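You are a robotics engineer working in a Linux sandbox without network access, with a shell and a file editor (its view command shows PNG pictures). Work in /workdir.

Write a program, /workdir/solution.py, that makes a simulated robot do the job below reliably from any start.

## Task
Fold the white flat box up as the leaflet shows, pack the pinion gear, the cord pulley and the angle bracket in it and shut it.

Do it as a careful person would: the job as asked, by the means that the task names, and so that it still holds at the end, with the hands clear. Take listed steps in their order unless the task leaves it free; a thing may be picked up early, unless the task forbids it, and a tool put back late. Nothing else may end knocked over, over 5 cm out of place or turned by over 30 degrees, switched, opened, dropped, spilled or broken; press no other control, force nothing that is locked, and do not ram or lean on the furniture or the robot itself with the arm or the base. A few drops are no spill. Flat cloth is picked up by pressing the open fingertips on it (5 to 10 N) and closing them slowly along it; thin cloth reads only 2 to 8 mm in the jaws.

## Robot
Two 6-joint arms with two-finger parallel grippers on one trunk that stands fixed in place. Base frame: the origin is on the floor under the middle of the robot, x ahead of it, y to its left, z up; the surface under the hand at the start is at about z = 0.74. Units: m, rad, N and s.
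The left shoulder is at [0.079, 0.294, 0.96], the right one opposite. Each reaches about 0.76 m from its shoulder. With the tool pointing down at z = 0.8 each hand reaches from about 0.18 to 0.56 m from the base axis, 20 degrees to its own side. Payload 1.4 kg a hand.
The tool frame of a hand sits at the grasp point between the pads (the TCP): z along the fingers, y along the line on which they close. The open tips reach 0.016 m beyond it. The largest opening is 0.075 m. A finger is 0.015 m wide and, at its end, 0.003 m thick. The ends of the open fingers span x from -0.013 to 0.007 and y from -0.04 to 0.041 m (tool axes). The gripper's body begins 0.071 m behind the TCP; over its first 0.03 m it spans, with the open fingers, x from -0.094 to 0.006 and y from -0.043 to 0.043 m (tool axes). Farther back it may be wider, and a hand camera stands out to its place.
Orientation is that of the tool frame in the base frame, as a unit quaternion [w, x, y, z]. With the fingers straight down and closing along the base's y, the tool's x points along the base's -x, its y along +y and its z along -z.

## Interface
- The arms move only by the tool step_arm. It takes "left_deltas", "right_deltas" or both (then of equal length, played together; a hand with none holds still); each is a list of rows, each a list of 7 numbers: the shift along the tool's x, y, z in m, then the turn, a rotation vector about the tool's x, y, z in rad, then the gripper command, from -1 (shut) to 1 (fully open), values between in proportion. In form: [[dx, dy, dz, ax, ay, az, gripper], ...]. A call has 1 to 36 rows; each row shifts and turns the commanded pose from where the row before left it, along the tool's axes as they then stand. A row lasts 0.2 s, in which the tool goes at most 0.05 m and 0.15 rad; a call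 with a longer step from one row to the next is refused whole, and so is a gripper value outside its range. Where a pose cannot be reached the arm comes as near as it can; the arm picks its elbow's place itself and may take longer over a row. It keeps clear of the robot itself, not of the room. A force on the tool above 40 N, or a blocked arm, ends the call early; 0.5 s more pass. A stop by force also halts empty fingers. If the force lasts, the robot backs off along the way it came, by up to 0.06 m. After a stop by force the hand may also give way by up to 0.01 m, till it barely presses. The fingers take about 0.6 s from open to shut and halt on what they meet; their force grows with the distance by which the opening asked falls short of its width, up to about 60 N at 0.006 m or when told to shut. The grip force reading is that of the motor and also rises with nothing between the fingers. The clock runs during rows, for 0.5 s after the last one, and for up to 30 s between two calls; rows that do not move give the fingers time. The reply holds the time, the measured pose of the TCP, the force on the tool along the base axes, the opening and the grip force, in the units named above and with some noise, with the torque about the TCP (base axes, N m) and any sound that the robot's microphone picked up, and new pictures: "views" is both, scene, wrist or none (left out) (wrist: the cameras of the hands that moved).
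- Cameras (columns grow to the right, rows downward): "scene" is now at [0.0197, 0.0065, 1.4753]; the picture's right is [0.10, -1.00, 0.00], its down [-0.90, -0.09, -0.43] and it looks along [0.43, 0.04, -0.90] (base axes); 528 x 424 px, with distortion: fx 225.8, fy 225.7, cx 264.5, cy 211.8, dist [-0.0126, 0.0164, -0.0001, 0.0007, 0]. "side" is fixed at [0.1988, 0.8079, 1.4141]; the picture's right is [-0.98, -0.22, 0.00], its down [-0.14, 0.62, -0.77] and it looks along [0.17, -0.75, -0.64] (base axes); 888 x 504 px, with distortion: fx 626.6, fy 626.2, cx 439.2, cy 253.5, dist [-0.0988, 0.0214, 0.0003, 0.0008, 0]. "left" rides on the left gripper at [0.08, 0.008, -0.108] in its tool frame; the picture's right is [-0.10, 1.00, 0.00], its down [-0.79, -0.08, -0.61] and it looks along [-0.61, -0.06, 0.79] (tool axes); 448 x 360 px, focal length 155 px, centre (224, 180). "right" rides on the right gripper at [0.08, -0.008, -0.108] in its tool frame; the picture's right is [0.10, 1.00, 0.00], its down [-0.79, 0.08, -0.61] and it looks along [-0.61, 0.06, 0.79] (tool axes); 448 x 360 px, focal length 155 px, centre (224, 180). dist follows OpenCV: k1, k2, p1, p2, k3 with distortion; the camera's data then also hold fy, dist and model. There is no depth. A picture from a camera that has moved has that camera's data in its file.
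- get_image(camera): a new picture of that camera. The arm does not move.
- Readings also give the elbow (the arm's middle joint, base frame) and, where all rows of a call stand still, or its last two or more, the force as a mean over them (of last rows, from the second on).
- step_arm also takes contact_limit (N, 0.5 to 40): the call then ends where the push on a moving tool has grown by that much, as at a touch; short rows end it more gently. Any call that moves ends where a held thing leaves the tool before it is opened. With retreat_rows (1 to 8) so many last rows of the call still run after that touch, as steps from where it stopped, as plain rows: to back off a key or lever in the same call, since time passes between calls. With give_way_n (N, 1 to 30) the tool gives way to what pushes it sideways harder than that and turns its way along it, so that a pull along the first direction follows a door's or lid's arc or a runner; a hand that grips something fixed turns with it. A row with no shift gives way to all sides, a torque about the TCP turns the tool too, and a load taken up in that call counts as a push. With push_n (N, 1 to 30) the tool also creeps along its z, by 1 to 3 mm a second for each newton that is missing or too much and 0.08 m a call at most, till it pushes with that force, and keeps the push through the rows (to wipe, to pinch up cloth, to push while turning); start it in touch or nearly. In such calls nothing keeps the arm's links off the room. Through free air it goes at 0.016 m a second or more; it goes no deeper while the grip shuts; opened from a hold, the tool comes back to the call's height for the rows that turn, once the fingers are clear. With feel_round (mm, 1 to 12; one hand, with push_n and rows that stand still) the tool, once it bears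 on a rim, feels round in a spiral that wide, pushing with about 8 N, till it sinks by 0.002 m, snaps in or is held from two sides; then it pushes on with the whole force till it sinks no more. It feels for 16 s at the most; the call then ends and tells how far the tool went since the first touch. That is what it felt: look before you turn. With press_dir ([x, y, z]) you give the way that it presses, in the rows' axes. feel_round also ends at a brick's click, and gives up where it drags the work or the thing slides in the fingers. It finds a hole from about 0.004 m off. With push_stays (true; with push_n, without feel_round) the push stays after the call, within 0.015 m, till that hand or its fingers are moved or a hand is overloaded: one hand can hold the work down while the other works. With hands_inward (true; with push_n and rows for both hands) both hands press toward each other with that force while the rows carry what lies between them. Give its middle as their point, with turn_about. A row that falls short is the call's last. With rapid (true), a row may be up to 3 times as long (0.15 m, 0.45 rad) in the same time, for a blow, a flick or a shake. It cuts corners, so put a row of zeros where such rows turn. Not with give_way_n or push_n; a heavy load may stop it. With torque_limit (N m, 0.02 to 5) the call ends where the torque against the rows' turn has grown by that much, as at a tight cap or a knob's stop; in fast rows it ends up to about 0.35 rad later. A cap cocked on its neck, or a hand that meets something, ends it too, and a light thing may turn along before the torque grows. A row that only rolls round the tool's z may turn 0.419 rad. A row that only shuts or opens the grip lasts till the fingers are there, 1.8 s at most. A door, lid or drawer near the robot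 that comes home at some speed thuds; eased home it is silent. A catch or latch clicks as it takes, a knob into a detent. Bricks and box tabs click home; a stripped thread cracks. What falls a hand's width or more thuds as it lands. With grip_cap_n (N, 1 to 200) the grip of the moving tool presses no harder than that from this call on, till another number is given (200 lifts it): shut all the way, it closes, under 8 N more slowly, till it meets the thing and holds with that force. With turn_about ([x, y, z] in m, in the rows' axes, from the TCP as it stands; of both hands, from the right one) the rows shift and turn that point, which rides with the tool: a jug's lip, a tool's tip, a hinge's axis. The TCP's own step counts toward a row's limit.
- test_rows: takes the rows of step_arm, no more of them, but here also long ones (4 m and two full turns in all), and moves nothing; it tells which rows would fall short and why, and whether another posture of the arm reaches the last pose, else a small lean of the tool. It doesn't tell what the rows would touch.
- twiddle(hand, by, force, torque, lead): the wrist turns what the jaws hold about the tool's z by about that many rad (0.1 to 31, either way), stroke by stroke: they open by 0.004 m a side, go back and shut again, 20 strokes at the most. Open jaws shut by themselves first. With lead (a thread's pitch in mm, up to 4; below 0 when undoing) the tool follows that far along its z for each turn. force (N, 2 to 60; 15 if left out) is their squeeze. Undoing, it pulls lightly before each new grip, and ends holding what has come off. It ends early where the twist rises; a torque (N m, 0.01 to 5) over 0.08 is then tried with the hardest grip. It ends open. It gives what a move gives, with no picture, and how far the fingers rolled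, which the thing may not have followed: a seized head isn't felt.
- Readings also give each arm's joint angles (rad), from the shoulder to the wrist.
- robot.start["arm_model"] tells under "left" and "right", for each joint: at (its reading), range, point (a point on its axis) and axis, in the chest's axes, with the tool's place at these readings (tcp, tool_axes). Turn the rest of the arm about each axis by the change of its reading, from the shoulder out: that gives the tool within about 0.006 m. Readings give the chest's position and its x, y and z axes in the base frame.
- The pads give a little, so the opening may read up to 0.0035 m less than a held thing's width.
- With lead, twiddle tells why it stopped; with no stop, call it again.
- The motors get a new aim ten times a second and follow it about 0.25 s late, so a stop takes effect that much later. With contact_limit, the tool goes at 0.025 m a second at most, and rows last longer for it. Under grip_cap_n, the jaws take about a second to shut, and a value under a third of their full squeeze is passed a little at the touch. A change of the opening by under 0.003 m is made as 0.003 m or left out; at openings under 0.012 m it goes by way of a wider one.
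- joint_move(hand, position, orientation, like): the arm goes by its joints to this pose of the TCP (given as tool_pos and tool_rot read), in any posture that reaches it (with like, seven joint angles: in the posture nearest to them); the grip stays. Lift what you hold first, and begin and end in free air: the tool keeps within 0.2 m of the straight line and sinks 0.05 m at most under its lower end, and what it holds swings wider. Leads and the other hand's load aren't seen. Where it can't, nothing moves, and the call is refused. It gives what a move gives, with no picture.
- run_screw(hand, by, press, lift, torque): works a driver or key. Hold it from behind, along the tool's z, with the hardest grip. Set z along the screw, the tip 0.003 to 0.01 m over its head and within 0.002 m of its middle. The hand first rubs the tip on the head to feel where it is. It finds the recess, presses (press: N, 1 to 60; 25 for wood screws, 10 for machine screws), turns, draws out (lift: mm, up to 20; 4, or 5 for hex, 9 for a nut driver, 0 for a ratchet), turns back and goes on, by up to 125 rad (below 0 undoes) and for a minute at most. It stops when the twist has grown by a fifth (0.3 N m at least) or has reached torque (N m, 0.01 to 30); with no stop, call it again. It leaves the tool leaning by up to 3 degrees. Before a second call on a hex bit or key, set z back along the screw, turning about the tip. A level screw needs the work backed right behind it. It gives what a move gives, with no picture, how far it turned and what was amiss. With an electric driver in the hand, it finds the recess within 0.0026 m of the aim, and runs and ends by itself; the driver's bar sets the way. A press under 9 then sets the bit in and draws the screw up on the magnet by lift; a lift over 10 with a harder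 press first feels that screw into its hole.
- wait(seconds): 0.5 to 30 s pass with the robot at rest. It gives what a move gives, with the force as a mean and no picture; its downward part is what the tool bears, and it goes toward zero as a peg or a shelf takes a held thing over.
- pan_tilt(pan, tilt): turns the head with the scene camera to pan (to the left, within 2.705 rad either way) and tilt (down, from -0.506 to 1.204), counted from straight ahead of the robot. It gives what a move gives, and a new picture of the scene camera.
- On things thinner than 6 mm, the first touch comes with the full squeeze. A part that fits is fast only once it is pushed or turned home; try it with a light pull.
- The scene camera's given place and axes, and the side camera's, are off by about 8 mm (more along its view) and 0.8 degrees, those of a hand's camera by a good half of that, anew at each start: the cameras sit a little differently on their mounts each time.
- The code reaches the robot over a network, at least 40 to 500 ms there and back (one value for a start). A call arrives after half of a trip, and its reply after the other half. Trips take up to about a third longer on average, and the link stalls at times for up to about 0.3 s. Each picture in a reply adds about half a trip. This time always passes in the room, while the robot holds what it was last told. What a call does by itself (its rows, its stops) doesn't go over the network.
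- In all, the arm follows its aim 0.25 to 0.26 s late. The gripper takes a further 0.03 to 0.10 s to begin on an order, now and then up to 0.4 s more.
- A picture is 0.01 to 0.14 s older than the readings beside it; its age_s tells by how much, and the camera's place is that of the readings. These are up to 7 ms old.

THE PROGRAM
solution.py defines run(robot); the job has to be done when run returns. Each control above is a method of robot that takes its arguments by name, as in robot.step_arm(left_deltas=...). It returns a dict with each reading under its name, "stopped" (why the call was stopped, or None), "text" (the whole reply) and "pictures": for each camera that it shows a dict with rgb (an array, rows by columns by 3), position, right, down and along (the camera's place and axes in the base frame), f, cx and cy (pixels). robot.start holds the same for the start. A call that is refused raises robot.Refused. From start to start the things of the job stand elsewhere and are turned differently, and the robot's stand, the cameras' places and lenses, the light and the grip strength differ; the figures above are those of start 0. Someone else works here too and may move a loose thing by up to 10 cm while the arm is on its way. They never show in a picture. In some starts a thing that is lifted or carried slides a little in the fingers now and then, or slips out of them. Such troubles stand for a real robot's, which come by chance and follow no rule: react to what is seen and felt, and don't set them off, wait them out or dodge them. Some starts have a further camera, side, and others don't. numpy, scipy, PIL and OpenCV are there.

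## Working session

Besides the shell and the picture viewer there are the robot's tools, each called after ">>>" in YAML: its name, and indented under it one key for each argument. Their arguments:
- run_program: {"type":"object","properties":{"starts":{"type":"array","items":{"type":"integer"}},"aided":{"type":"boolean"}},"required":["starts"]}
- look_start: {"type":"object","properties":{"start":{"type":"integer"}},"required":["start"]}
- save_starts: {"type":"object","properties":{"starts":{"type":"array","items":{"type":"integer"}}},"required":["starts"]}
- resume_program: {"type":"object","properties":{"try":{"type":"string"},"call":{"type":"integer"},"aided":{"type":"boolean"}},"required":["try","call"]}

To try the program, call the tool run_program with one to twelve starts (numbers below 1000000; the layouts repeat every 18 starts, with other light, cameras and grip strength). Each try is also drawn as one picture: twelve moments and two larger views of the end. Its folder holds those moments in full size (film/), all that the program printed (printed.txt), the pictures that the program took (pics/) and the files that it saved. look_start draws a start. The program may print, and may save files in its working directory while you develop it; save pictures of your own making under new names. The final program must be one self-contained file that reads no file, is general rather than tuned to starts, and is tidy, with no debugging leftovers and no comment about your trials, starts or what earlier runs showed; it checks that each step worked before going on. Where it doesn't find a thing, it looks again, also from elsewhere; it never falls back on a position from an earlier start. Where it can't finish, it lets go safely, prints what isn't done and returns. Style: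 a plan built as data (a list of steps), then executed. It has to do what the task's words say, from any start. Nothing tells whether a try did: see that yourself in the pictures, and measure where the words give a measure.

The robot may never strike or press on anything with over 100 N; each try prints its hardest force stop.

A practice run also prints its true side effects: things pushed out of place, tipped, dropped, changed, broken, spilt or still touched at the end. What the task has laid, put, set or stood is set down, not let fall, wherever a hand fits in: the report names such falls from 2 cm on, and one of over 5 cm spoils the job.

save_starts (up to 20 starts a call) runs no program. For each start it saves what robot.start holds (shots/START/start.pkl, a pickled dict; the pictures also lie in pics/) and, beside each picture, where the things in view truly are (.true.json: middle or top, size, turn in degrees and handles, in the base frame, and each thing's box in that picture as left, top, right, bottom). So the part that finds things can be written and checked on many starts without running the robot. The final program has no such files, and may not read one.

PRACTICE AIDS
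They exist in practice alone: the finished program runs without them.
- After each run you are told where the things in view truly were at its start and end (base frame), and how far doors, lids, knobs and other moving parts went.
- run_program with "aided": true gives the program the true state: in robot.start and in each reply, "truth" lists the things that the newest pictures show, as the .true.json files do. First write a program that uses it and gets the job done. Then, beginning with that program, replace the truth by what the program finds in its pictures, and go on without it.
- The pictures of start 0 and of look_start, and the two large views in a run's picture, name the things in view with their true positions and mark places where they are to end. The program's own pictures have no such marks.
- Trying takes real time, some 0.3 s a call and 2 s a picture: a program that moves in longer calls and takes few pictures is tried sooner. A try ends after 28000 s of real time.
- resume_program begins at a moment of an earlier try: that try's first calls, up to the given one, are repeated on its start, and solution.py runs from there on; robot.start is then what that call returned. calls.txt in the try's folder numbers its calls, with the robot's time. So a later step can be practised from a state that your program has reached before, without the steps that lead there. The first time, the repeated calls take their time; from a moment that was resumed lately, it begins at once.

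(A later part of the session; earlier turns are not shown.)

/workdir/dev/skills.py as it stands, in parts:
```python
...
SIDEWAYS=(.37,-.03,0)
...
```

```bash
cd /workdir; cat runs/051_start5/printed.txt | cut -c1-220 | head -50; python3 dev/sheet.py 051_start5 r 4 400 140
```

```text
   rest 41 0.5 0.6 True
230 held l[-61 164  56] F[ 1  0 -1] w0.0 g41 r[ 57 -59  30] F[ 0  0 -7] w8.6 g54 bw=42 l=1 lf=90 llw=54 rlw=59? ls=90 rs=90 box[369  -3 742] -89 t0
233 bent l[-60  -5 101] F[ 2 -1 -2] w0.0 g41 r[ 63 -59  29] F[ 1  1 -7] w8.6 g54 bw=42? l=48 lf=90 llw=54 rlw=57 ls=90 rs=90 box[368  -7 742] -89 t0
MARK bent call 234 clock 508.9
   rest 50 25.0 0.5 True
237 ready l[-67 119 104] F[1 0 0] w60.5 g0 r[ 57 -59  30] F[ 1 -1 -4] w8.6 g54 bw=50 l=25 lf=90 llw=54 rlw=57? ls=90 rs=90 box[368  -8 742] -89 t0
239 down l[-68  17 100] F[ 1 -1 -2] w53.6 g0 r[ 61 -60  29] F[ 2  2 -4] w8.6 g54 bw=50? l=38 lf=90 llw=54 rlw=57 ls=90 rs=90 box[366 -10 742] -89 t0
241 bite(55, 0, 2) l[-69  16  97] F[ 1 -1 -1] w41.0 g0 r[ 62 -58  30] F[ 2  1 -5] w8.6 g54 bw=50? l=38 lf=90 llw=54 rlw=57 ls=90 rs=90 box[366 -13 742] -89 t0
   !! 242 ['stopped in row 5 (left hand): the held thing left the tool; the commanded pose is now the measured one']
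243 bite(80, 2.2, 0) l[-77   6  88] F[0 0 0] w33.8 g10 r[ 62 -59  30] F[-1  0 -1] w8.6 g54 bw=50? l=37 lf=90 llw=73 rlw=57 ls=90 rs=90 box[366 -14 742] -89 t0
245 bite(101, 0, 0) l[-68  19 100] F[ 2 -1 -2] w29.9 g47 r[ 63 -58  29] F[-1  2 -8] w8.6 g54 bw=50? l=38 lf=90 llw=91 rlw=57 ls=90 rs=90 box[366 -14 742] -89 t0
MARK bitten call 245 clock 521.5
247 released l[-68  22 100] F[ 1  0 -3] w29.9 g48 r[ 85 -55  64] F[1 0 1] w18.7 g0 bw=50? l=38 lf=90 llw=92 rlw=57 ls=90 rs=90 box[366 -14 741] -90 t0
249 alone l[-72  21 100] F[ 1 -1 -3] w29.5 g47 r[ 68  32 107] F[-1  0  0] w61.6 g0 bw=86 l=38 lf=90 llw=92 rlw=57 ls=90 rs=90 box[366 -14 741] -90 t0
   !! 250 ['stopped in row 3 (left hand): the held thing left the tool; the commanded pose is now the measured one']
251 bite(55, 0, 2) l[-74  10  90] F[-1 -1  0] w29.5 g47 r[88  8 88] F[0 0 0] w54.7 g0 bw=86 l=38 lf=90 llw=93 rlw=57 ls=90 rs=90 box[366 -14 742] -91 t0
253 bite(80, 2.2, 0) l[-72  17  99] F[ 2 -1 -4] w29.5 g46 r[69 19 96] F[-2  0  1] w34.9 g8 bw=85 l=41 lf=90 llw=94 rlw=84 ls=90 rs=90 box[362 -14 742] -91 t0
   !! 254 ['stopped in row 5 (right hand): the held thing left the tool; the commanded pose is now the measured one']
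255 bite(101, 0, 0) l[-75   8  90] F[-1 -1  0] w29.5 g47 r[72 13 87] F[0 0 0] w28.8 g41 bw=84 l=42 lf=90 llw=93 rlw=110 ls=90 rs=90 box[365 -16 744] -90 t1
257 down136 l[-69   9  92] F[ 4  1 -3] w29.5 g47 r[71  8 84] F[-3  1 -1] w29.5 g0 bw=84? l=46 lf=90 llw=92 rlw=61 ls=90 rs=90 box[367 -16 742] -92 t0
259 down147 l[-66  -3  93] F[ 4  1 -6] w29.2 g45 r[68 -1 78] F[-3  1 -2] w29.2 g0 bw=91? l=51 lf=90 llw=95 rlw=50 ls=90 rs=88 box[363 -20 747] -95 t5
260 in l[-66  -3  93] F[ 4  1 -6] w29.2 g45 r[68 -1 78] F[-3  1 -2] w29.2 g0 bw=91 l=51 lf=90 llw=95 rlw=49 ls=90 rs=88 box[363 -20 747] -95 t5
MARK in call 260 clock 539.0
262 left out l[-61 -18  87] F[0 0 0] w0.0 g38 r[62  7 77] F[-3  1 -2] w29.2 g0 bw=90 l=43 lf=90 llw=52 rlw=47 ls=90 rs=88 box[334 -20 741] -85 t0
Traceback (most recent call last):
  File "solution.py", line 609, in run
    s.prebend(); s.mark('bent'); s.wings_in(); s.away(*H); s.note(s.rb.wait(seconds=10)); s.rest(); s.rep2('end','back wall','lid','lid flap')
                                 ~~~~~~~~~~^^
  File "solution.py", line 599, in wings_in
    s.move(touch=True,**{o:leave(o)}); s.pic(o,'r'); s.rep2('right out',*N); s.sync()
    ~~~~~~^^^^^^^^^^^^^^^^^^^^^^^^^^^
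  File "solution.py", line 216, in move
    P={h:a if isinstance(a,list) else [a] for h,a in P.items()}; seq=s.plan(P,v,w); N=len(next(iter(seq.values()))); size=36-hold
                                                                     ~~~~~~^^^^^^^
  File "solution.py", line 211, in plan
    if m<.04: raise Trouble(f'{h} hand cannot reach {c.p} {q} {m}')
              ^^^^^^^^^^^^^^^^^^^^^^^^^^^^^^^^^^^^^^^^^^^^^^^^^^^^^
<run_path>.Trouble: right hand cannot reach [ 0.3626 -0.084   0.8227] [ 0.1989  0.7906  2.7503 -1.508   0.8165  1.6448] 0.027882820948318177
```

View /workdir/tmp/a.png

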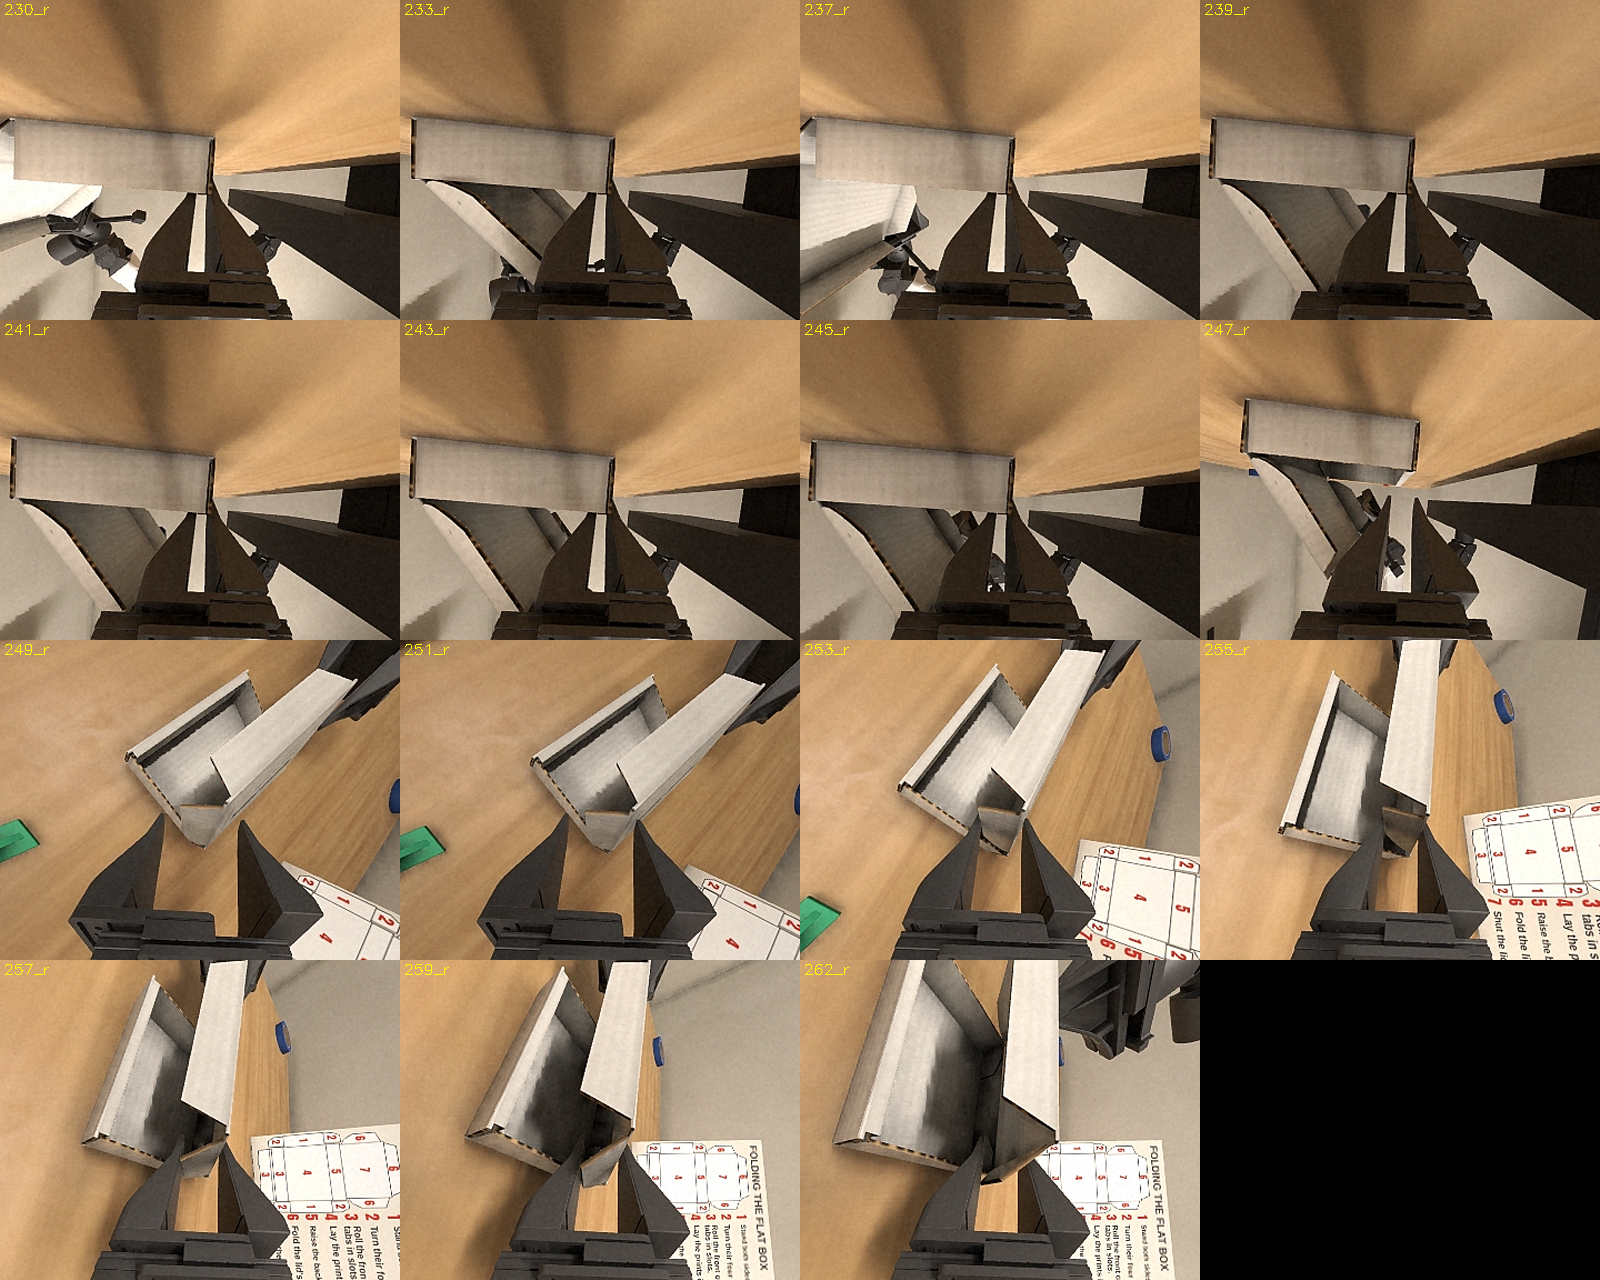

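```bash
cd /workdir
wc dev/*.py; cat dev/base.py dev/core.py dev/model.py
```

```text
  145   644  9842 dev/arm.py
   48   137  2344 dev/base.py
  164   721 10759 dev/core.py
   45   136  3449 dev/flat.py
   22    91  1580 dev/model.py
   52   220  3077 dev/mot.py
   16    91  1259 dev/sheet.py
  262  1105 22752 dev/skills.py
   20    57  1411 dev/vis.py
  774  3202 56473 total
import numpy as np, cv2, pickle, time, os
from scipy.spatial.transform import Rotation as Rot
np.set_printoptions(precision=4,suppress=True,linewidth=200)
import math
def rv(v):
    x,y,z=map(float,v); t=math.sqrt(x*x+y*y+z*z)
    if t<1e-12: return np.eye(3)
    x,y,z,c,n=x/t,y/t,z/t,math.cos(t),math.sin(t); k=1-c
    return np.array([[c+x*x*k,x*y*k-z*n,x*z*k+y*n],[x*y*k+z*n,c+y*y*k,y*z*k-x*n],[x*z*k-y*n,y*z*k+x*n,c+z*z*k]])
def cross(a,b):
    a,b=np.asarray(a).T,np.asarray(b).T
    return np.array([a[1]*b[2]-a[2]*b[1],a[2]*b[0]-a[0]*b[2],a[0]*b[1]-a[1]*b[0]]).T
def logR(R):
    w=np.array([R[2,1]-R[1,2],R[0,2]-R[2,0],R[1,0]-R[0,1]])/2; n=math.sqrt(w@w); c=(R[0,0]+R[1,1]+R[2,2]-1)/2
    return Rot.from_matrix(R).as_rotvec() if c<-.9 else w*(math.atan2(n,c)/n if n>1e-9 else 1)
def q2R(q): return Rot.from_quat([q[1],q[2],q[3],q[0]]).as_matrix()
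def R2q(R):
    q=Rot.from_matrix(R).as_quat(); return [q[3],q[0],q[1],q[2]]
def Rz(d): return rv([0,0,np.radians(d)])
def Rx(d): return rv([np.radians(d),0,0])
def Ry(d): return rv([0,np.radians(d),0])
DOWN=np.diag([-1.,1,-1])
IDX=[0,1,3,4,5,6]
class Kin:
    def __init__(s,m,chest=(0,0,.96)):
        s.at=np.array(m['at'])[IDX]; s.rng=np.array(m['range'])[IDX]
        s.pt=np.array(m['point'])[IDX]+chest; s.ax=np.array(m['axis'])[IDX]; s.ax/=np.linalg.norm(s.ax,axis=1)[:,None]
        s.tcp=np.array(m['tcp'])+chest; s.R=Rot.from_matrix(np.array(m['tool_axes']).T).as_matrix()
    def fk(s,q,full=False):
        R=np.eye(3); t=np.zeros(3); P=[];A=[]
        for i in range(6):
            P.append(R@s.pt[i]+t); A.append(R@s.ax[i])
            Ri=rv(s.ax[i]*(q[i]-s.at[i])); t=t+R@(s.pt[i]-Ri@s.pt[i]); R=R@Ri
        p=R@s.tcp+t; Rt=R@s.R
        if full: return p,Rt,np.array(P),np.array(A)
        return p,Rt
    def jac(s,q):
        p,R,P,A=s.fk(q,True); return np.vstack([cross(A,p-P).T,A.T])
    def ik(s,p,R,q0=None,lim=True):
        q=np.array(s.at if q0 is None else q0,float)
        for it in range(80):
            pp,RR,P,A=s.fk(q,True); e=np.r_[p-pp,.2*logR(R@RR.T)]
            if np.linalg.norm(e)<1e-5: break
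            J=np.vstack([cross(A,pp-P).T,.2*A.T])
            dq=np.linalg.solve(J.T@J+1e-5*np.eye(6),J.T@e); dq*=min(1,.4/np.abs(dq).max())
            q=q+dq
            if lim: q=np.clip(q,s.rng[:,0],s.rng[:,1])
        return q,np.linalg.norm(e)
from scipy.optimize import least_squares
from dataclasses import dataclass, field, replace
H=('left','right'); SIGN={'left':-1,'right':1}; OTHER={'left':'right','right':'left'}
MOUNT={'left':(np.array([.08,.008,-.108]),rv([-0.4975,-0.548,1.6016])),'right':(np.array([.08,-.008,-.108]),rv([-0.5335,-0.4835,1.4152]))}
TIPS=np.array([[.005,-.0391,.0165],[.005,.0391,.0165]]); TIP=np.array([0,0,.0165]); UP=np.array([0,0,1.]); OPEN=.075
KP=np.array([80,80,80,10,10,10.]); FLEX=np.radians([0,.07,.1,.8,1.,0]); TABLE=.74; GIVE=.55*FLEX
class Trouble(Exception): pass
class Aim:
    """where a point of the tool (off, tool axes) is to be, with the tool's axes, the opening and the force to exert"""
    def __init__(s,p,R,off=TIP,grip=None,force=(0,0,0),free=False):
        s.p,s.R,s.off,s.grip,s.force,s.free=np.array(p,float),R,np.array(off,float),grip,np.array(force,float),free
    def but(s,**k): return Aim(**{**s.__dict__,**k})
    def moved(s,d,**k): return s.but(p=s.p+d,**k)
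    @property
    def tcp(s): return s.p-s.R@s.off
    def toward(s,o,t):
        p0=s.tcp+s.R@o.off if not np.allclose(s.off[[0,2]],o.off[[0,2]]) or s.off[1]*o.off[1]<=0 else None
        a=s if p0 is None else s.but(p=p0,off=o.off); mix=lambda x,y:x+(y-x)*t
        return Aim(mix(a.p,o.p),s.R@rv(logR(s.R.T@o.R)*t),mix(a.off,o.off),o.grip if o.grip<=0 else mix(s.grip,o.grip),mix(s.force,o.force))
class Arm:
    def __init__(s,h,model,r):
        s.h=h; s.kin=Kin(model); s.x=np.zeros(18); s.fr=np.c_[np.radians([.25,.95,.65,.55,.55,.45]),np.zeros(6)]
        s.P=np.array([np.diag([(.3*d)**2,(.4*d)**2]) for d in s.fr[:,0]]); s.read(r); s.reset(OPEN)
    def reset(s,grip):
        s.qc=s.q.copy(); s.qd=s.q.copy(); s.cmd=s.kin.fk(s.q); s.side=np.zeros(6); p,R=s.pose(s.q); s.aim=Aim(p+R@TIP,R,grip=grip)
    def read(s,r):
        q0=np.array(r[s.h+'_joint angles'])[IDX]; p=np.array(r[s.h+'_tool_pos']); J=s.kin.jac(q0)[:3]
        s.q=q0+J.T@np.linalg.solve(J@J.T+.03*np.eye(3),p-s.kin.fk(q0)[0]); s.width=r[s.h+'_grip_width']; s.squeeze=r[s.h+'_grasp_force']
    def grav(s,q):
        p,R,P,A=s.kin.fk(q,True); C=np.array([.5*(P[1]+P[2]),.5*(P[2]+P[3]),.5*(P[3]+P[4]),P[5],p+R@[-.044,0,-.08]]); m=np.array([1.47,.98,.47,.4,.6])
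        return np.array([A[j]@cross(m[max(j-1,0):]@(C[max(j-1,0):]-P[j]),[0,0,-9.81]) for j in range(6)])
    def slack(s,q,x=None,g=None):
        x=s.x if x is None else x
        return x[:6]+(FLEX+x[12:18])*(s.grav(q) if g is None else g)
    def pose(s,q): return s.kin.fk(q+s.slack(q))
    def load(s):
        e=s.qc-s.q-s.fr[:,1]; return KP*(e-np.clip(e,-s.fr[:,0],s.fr[:,0]))
    def true(s): return s.kin.fk(s.q+s.slack(s.q)-GIVE*s.load())
    def point(s,off=None):
        p,R=s.true(); return p+R@(s.aim.off if off is None else off)
    def touched(s,z):
        p=s.point(); J=s.kin.jac(s.q); j=(J[:3]+cross(J[3:].T,p-s.true()[0]).T)[2]; w=np.array([1,1,1,.3,.3,.3]); s.x[:6]+=w*j*(TABLE+z-p[2])/(w*j@j); print('   dz',round((TABLE+z-p[2])*1e3,1))
    def force(s):
        J=s.kin.jac(s.q); J=J[:3]+cross(J[3:].T,s.kin.fk(s.q)[1]@s.aim.off).T; w=1/(KP*s.fr[:,0])
        return np.linalg.lstsq(J.T*w[:,None],w*KP*(s.qc-s.q-s.fr[:,1]),rcond=None)[0]
    def camera(s,q,x=None,g=None):
        x=s.x if x is None else x; p,R=s.kin.fk(q+s.slack(q,x,g)); m=MOUNT[s.h]
        return p+R@(m[0]+x[6:9]),R@rv(x[9:12])@m[1]
    def solve(s,a,q0=None):
        if q0 is None:
            d=a.tcp-s.kin.pt[0]; q0=np.array([np.arctan2(d[1],d[0])*np.sign(s.kin.ax[0,2]),.6,1.3,1.,1.57,0])
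            R=s.kin.fk(q0)[1]; q0[5]=np.clip(np.sign(s.kin.fk(q0,True)[3][5]@R[:,2])*logR(R.T@a.R)[2],-2,2)
        q,e=s.kin.ik(a.tcp,a.R,q0+s.slack(q0),lim=False); q=q-s.slack(q-s.x[:6])
        return q,(min((q-s.kin.rng[:,0]).min(),(s.kin.rng[:,1]-q).min()) if e<1e-3 else -1)
    def row(s,q,a):
        tau=s.kin.jac(q).T@np.r_[a.force,cross(a.R@a.off,a.force)]; q=q+GIVE*tau; grip=s.aim.grip if a.off[1]*s.aim.off[1]>0<a.grip<s.aim.grip else a.grip; s.aim=a
        s.side=np.clip(s.side+(q-s.qd)/np.radians(.08),-1,1); s.qd=q
        s.qc=q+s.side*s.fr[:,0]+s.fr[:,1]+tau/KP; p,R=s.kin.fk(s.qc); p0,R0=s.cmd
        d,t=R0.T@(p-p0),logR(R0.T@R); cut=min(1,.049/(np.linalg.norm(d)+1e-9),.147/(np.linalg.norm(t)+1e-9)); s.cmd=(p0+R0@d*cut,R0@rv(t*cut))
        return [*map(float,d*cut),*map(float,t*cut),float(np.clip(grip/.0375-1,-1,1))]
    def learn(s,q_before):
        moved=s.q-q_before; far=np.linalg.norm(moved)
        for j in range(6):
            s.P[j]+=np.diag([.03,.1])*s.fr[j,0]**2*min(1,.15+far)
            h=np.array([s.side[j],1]); e=s.qd[j]-s.q[j]
            if abs(s.side[j])<.9 or (abs(moved[j])<.001 and e*s.side[j]<0): continue
            k=s.P[j]@h/(h@s.P[j]@h+(.15*s.fr[j,0])**2); s.fr[j]+=k*e; s.P[j]-=np.outer(k,h@s.P[j]); s.fr[j,0]=np.clip(s.fr[j,0],.002,.04)
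class Rig:
    def __init__(s,robot):
        s.rb=robot; s.r=robot.start; s.arm={h:Arm(h,robot.start['arm_model'][h],s.r) for h in H}; s.n=0; s.T={}
    def note(s,r):
        s.n+=1
        for t in r.get('truth') or []: s.T[t['name'].replace('white flat box ','')]=dict(t,at=s.n)
    def plan(s,P,v,w):
        """the rows' aims and joint angles for lists of aims, one list a hand"""
        out={h:[] for h in P}; cur={h:(s.arm[h].aim,s.arm[h].qd) for h in P}
        for i in range(max(map(len,P.values()))):
            nxt={}; k=1
            for h in P:
                A=s.arm[h]; a,q=cur[h]; b=P[h][i] if i<len(P[h]) and P[h][i] else a.but(free=False); b=b.but(grip=a.grip) if b.grip is None else b; qb=None
                if b.free:
                    qb,m=A.solve(b)
                    if m<.04: raise Trouble(f'{h} hand cannot reach {b.p} {qb} {m}')
                    F=[A.kin.fk(q+(qb-q)*t) for t in np.linspace(0,1,7)]
                    k=max(k,*(6*max(np.linalg.norm(f[0]-g[0])/.04,np.linalg.norm(logR(f[1].T@g[1]))/.125) for f,g in zip(F,F[1:])))
                else:
                    d,f=np.linalg.norm(b.tcp-a.tcp),np.linalg.norm((b.force-a.force)*[1,1,.4]); t=np.linalg.norm(logR(a.R.T@b.R))
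                    k=max(k,d/v,t/w,f/1.5,(d+.005*f)/.04,(t+.02*f)/.135,abs(b.grip-a.grip)/.004*(a.off[1]*b.off[1]>0<b.grip<a.grip))
                nxt[h]=(b,qb)
            k=int(np.ceil(k-1e-6))
            for h in P:
                A=s.arm[h]; a,q=q0=cur[h]; b,qb=nxt[h]
                for t in np.arange(1,k+1)/k:
                    c=a.toward(b,t)
                    if b.free: q=q0[1]+(qb-q0[1])*t
                    else:
                        q,m=A.solve(c,q)
                        if m<.04: raise Trouble(f'{h} hand cannot reach {c.p} {q} {m}')
                    out[h].append((q,c))
                cur[h]=(b,q)
        return out
    def move(s,v=.025,w=.075,hold=1,touch=False,cap=None,**P):
        P={h:a if isinstance(a,list) else [a] for h,a in P.items()}; seq=s.plan(P,v,w); N=len(next(iter(seq.values()))); size=36-hold
        for i in range(0,N,size):
            kw={'grip_cap_n':cap} if cap else {}; before={h:s.arm[h].q for h in P}
            for h in P:
                kw[h+'_deltas']=[s.arm[h].row(*x) for x in seq[h][i:i+size]+seq[h][-1:]*(hold if i+size>=N else 0)]
            r=s.r=s.rb.step_arm(**kw); s.note(r)
            extra=[l for l in r['text'].split('\n') if not l.startswith(('clock','left_','right_','chest','head','left joints','right joints','truth','stops so'))]
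            if extra: print('   !!',s.n,[e[:190] for e in extra])
            if 'out of reach' in r['text']: raise Trouble('short')
            for h in H: s.arm[h].read(r)
            s.clicks+=r['text'].count('click')
            if r['stopped'] or 'commanded pose is now' in r['text']:
                for A in s.arm.values(): A.reset(A.aim.grip)
                return False
            for h in P:
                if not touch and not s.arm[h].aim.force.any(): s.arm[h].learn(before[h])
        return True
    clicks=0
    def insist(s,**k):
        for i in range(6):
            if s.move(touch=True,**k): return
        raise Trouble('stops')
    def grip(s,h,g,cap=None):
        A=s.arm[h]; A.aim=A.aim.but(grip=g); row=[0.]*6+[g/.0375-1]
        r=s.r=s.rb.step_arm(**{h+'_deltas':[row,row]},**({'grip_cap_n':cap} if cap else {})); s.note(r)
        for k in H: s.arm[k].read(r)
        return A.width
    def settle(s,*hs,tol=.001,n=3):
        for i in range(n):
            todo=[h for h in hs if np.linalg.norm(s.arm[h].point()-s.arm[h].aim.p)>tol]
            if not todo: break
            for h in todo:
                A=s.arm[h]; q,_=A.solve(A.aim,A.qd); e=q-A.q; big=abs(e)*np.maximum(np.linalg.norm(A.kin.jac(q)[:3],axis=0),.05)>tol/3
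                A.side=np.where(big,np.sign(e),A.side); A.qd=q
            s.move(**{h:None for h in todo})
    def pic(s,cam,name=None):
        r=s.rb.get_image(camera=cam); s.note(r); c=r['pictures'][cam]
        if cam in H: A=s.arm[cam]; c=with_T(c,*A.camera(A.q)); c['q']=A.q; c['load']=A.load()
        if name: pickle.dump(dict(pic=c,cam=cam,T=s.T,n=s.n,arms={h:(*s.arm[h].true(),s.arm[h].width) for h in H}),open(f'{s.n:03d}_{name}.pkl','wb'))
        return c
    def mark(s,name):
        d={k:v for k,v in s.__dict__.items() if k not in ('rb','r')}; d['arm']={h:{**a.__dict__,'kin':a.kin.__dict__,'aim':a.aim.__dict__} for h,a in s.arm.items()}
        pickle.dump(d,open(name+'.state','wb')); print('MARK',name,'call',s.n,'clock',s.r['clock'])
def restore(robot,fn,cls=None):
    cls=cls or Rig; b=cls.__new__(cls); b.__dict__=pickle.load(open(fn,'rb')); b.rb=robot; b.r=robot.start
    for h,d in b.arm.items():
        a=Arm.__new__(Arm); a.__dict__=d; k=Kin.__new__(Kin); k.__dict__=d['kin']; a.kin=k; a.aim=Aim(**d['aim']); b.arm[h]=a
    return b
def calibrate(A,obs):
    c0=obs[0][0]; m=MOUNT[A.h]; gs=proj(with_T(c0,*m),TIPS)
    T=[[find_tip(c['rgb'],g) for g in gs] for c,f in obs]; T=np.median([t for t in T if t[0] is not None and t[1] is not None],0)
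    G=[A.grav(c['q']) for c,f in obs]; W=[np.linalg.inv(np.linalg.cholesky(np.linalg.inv(f['A'])*.25+np.diag([.0005]*3+[.002]*3)**2)) for c,f in obs]
    def res(x):
        r=[]
        for (c,f),g,w in zip(obs,G,W):
            p,R=A.camera(c['q'],x,g); r+=list(w@np.r_[p-f['p'],logR(R@f['R'].T)])
        r+=list(((proj(with_T(c0,m[0]+x[6:9],rv(x[9:12])@m[1]),TIPS)-T)/.25).ravel())
        return np.r_[r,x/np.r_[.015,.015,.015,.045,.045,.045,[.004]*3,[.01]*3,np.radians([.01,.04,.05,.3,.5,.01])]]
    o=least_squares(res,A.x,x_scale=.01,loss='soft_l1'); A.x=o.x; p,R=A.pose(A.qd); A.aim=A.aim.but(p=p+R@A.aim.off,R=R); return o.cost
def hand(face=0,lean=0,pitch=0):
    """tool axes in the box frame. face: turn of the flare from +v (ccw); lean: top toward the right as seen facing; pitch: top toward the flare"""
    return Rz(face)@Ry(lean)@Rx(-pitch)@Rz(90)@DOWN
def _half(pts): return pts+[(-u,v) for u,v in pts[::-1]]
PANEL={'base':(None,(0,0),(0,0),_half([(86.5,-62.5),(86.5,62.5)])),
 'front wall':('base',(0,-62.5),(0,-1),_half([(87,-100),(87,-62.5)])),
 'wall top':('front wall',(0,-100),(0,-1),_half([(83.5,-106.5),(83.5,-100)])),
 'inner wall':('wall top',(0,-106.5),(0,-1),_half([(81,-140),(83.5,-106.5)])),
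 'back wall':('base',(0,62.5),(0,1),_half([(87,62.5),(87,100)])),
 'lid':('back wall',(0,100),(0,1),_half([(83,100),(83,216)])),
 'lid flap':('lid',(0,216),(0,1),_half([(78,216),(66,244.5)]))}
for _h,_k in (('right',1),('left',-1)):
    _m=lambda pts,kv=1:[(_k*u,kv*v) for u,v in pts][::_k*kv]
    PANEL[_h+' side']=('base',(86.5*_k,0),(_k,0),_m([(86.5,-59.5),(124,-59.5),(124,59.5),(86.5,59.5)]))
    for _e,_n in ((1,'back'),(-1,'front')):
        PANEL[f'{_h} {_n} ear']=(_h+' side',(0,59.5*_e),(0,_e),_m([(90,59.5),(121.5,59.5),(121.5,86),(112,105),(90,105)],_e))
    PANEL[_h+' lid wing']=('lid',(82*_k,0),(_k,0),_m([(82,107),(95,113.5),(104.5,125.5),(111,139),(111,197.5),(82,208)]))
def panel(name,ang):
    """turn and shift that take a panel's points on the flat blank (mm, z=0 in the card's middle) to the box frame"""
    parent,at,out,_=PANEL[name]
    if parent is None: return np.eye(3),np.array([0,0,1.4])
    R,t=panel(parent,ang); Q=rv(np.radians(ang.get(name,0))*np.array([out[1],-out[0],0])); at=np.array([*at,0.])
    return R@Q,t+R@(at-Q@at)
def axes(along,flare):
    z=np.array(along,float); z/=np.linalg.norm(z); x=-np.array(flare,float); x-=z*(x@z); x/=np.linalg.norm(x); return np.c_[x,cross(z,x),z]
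```

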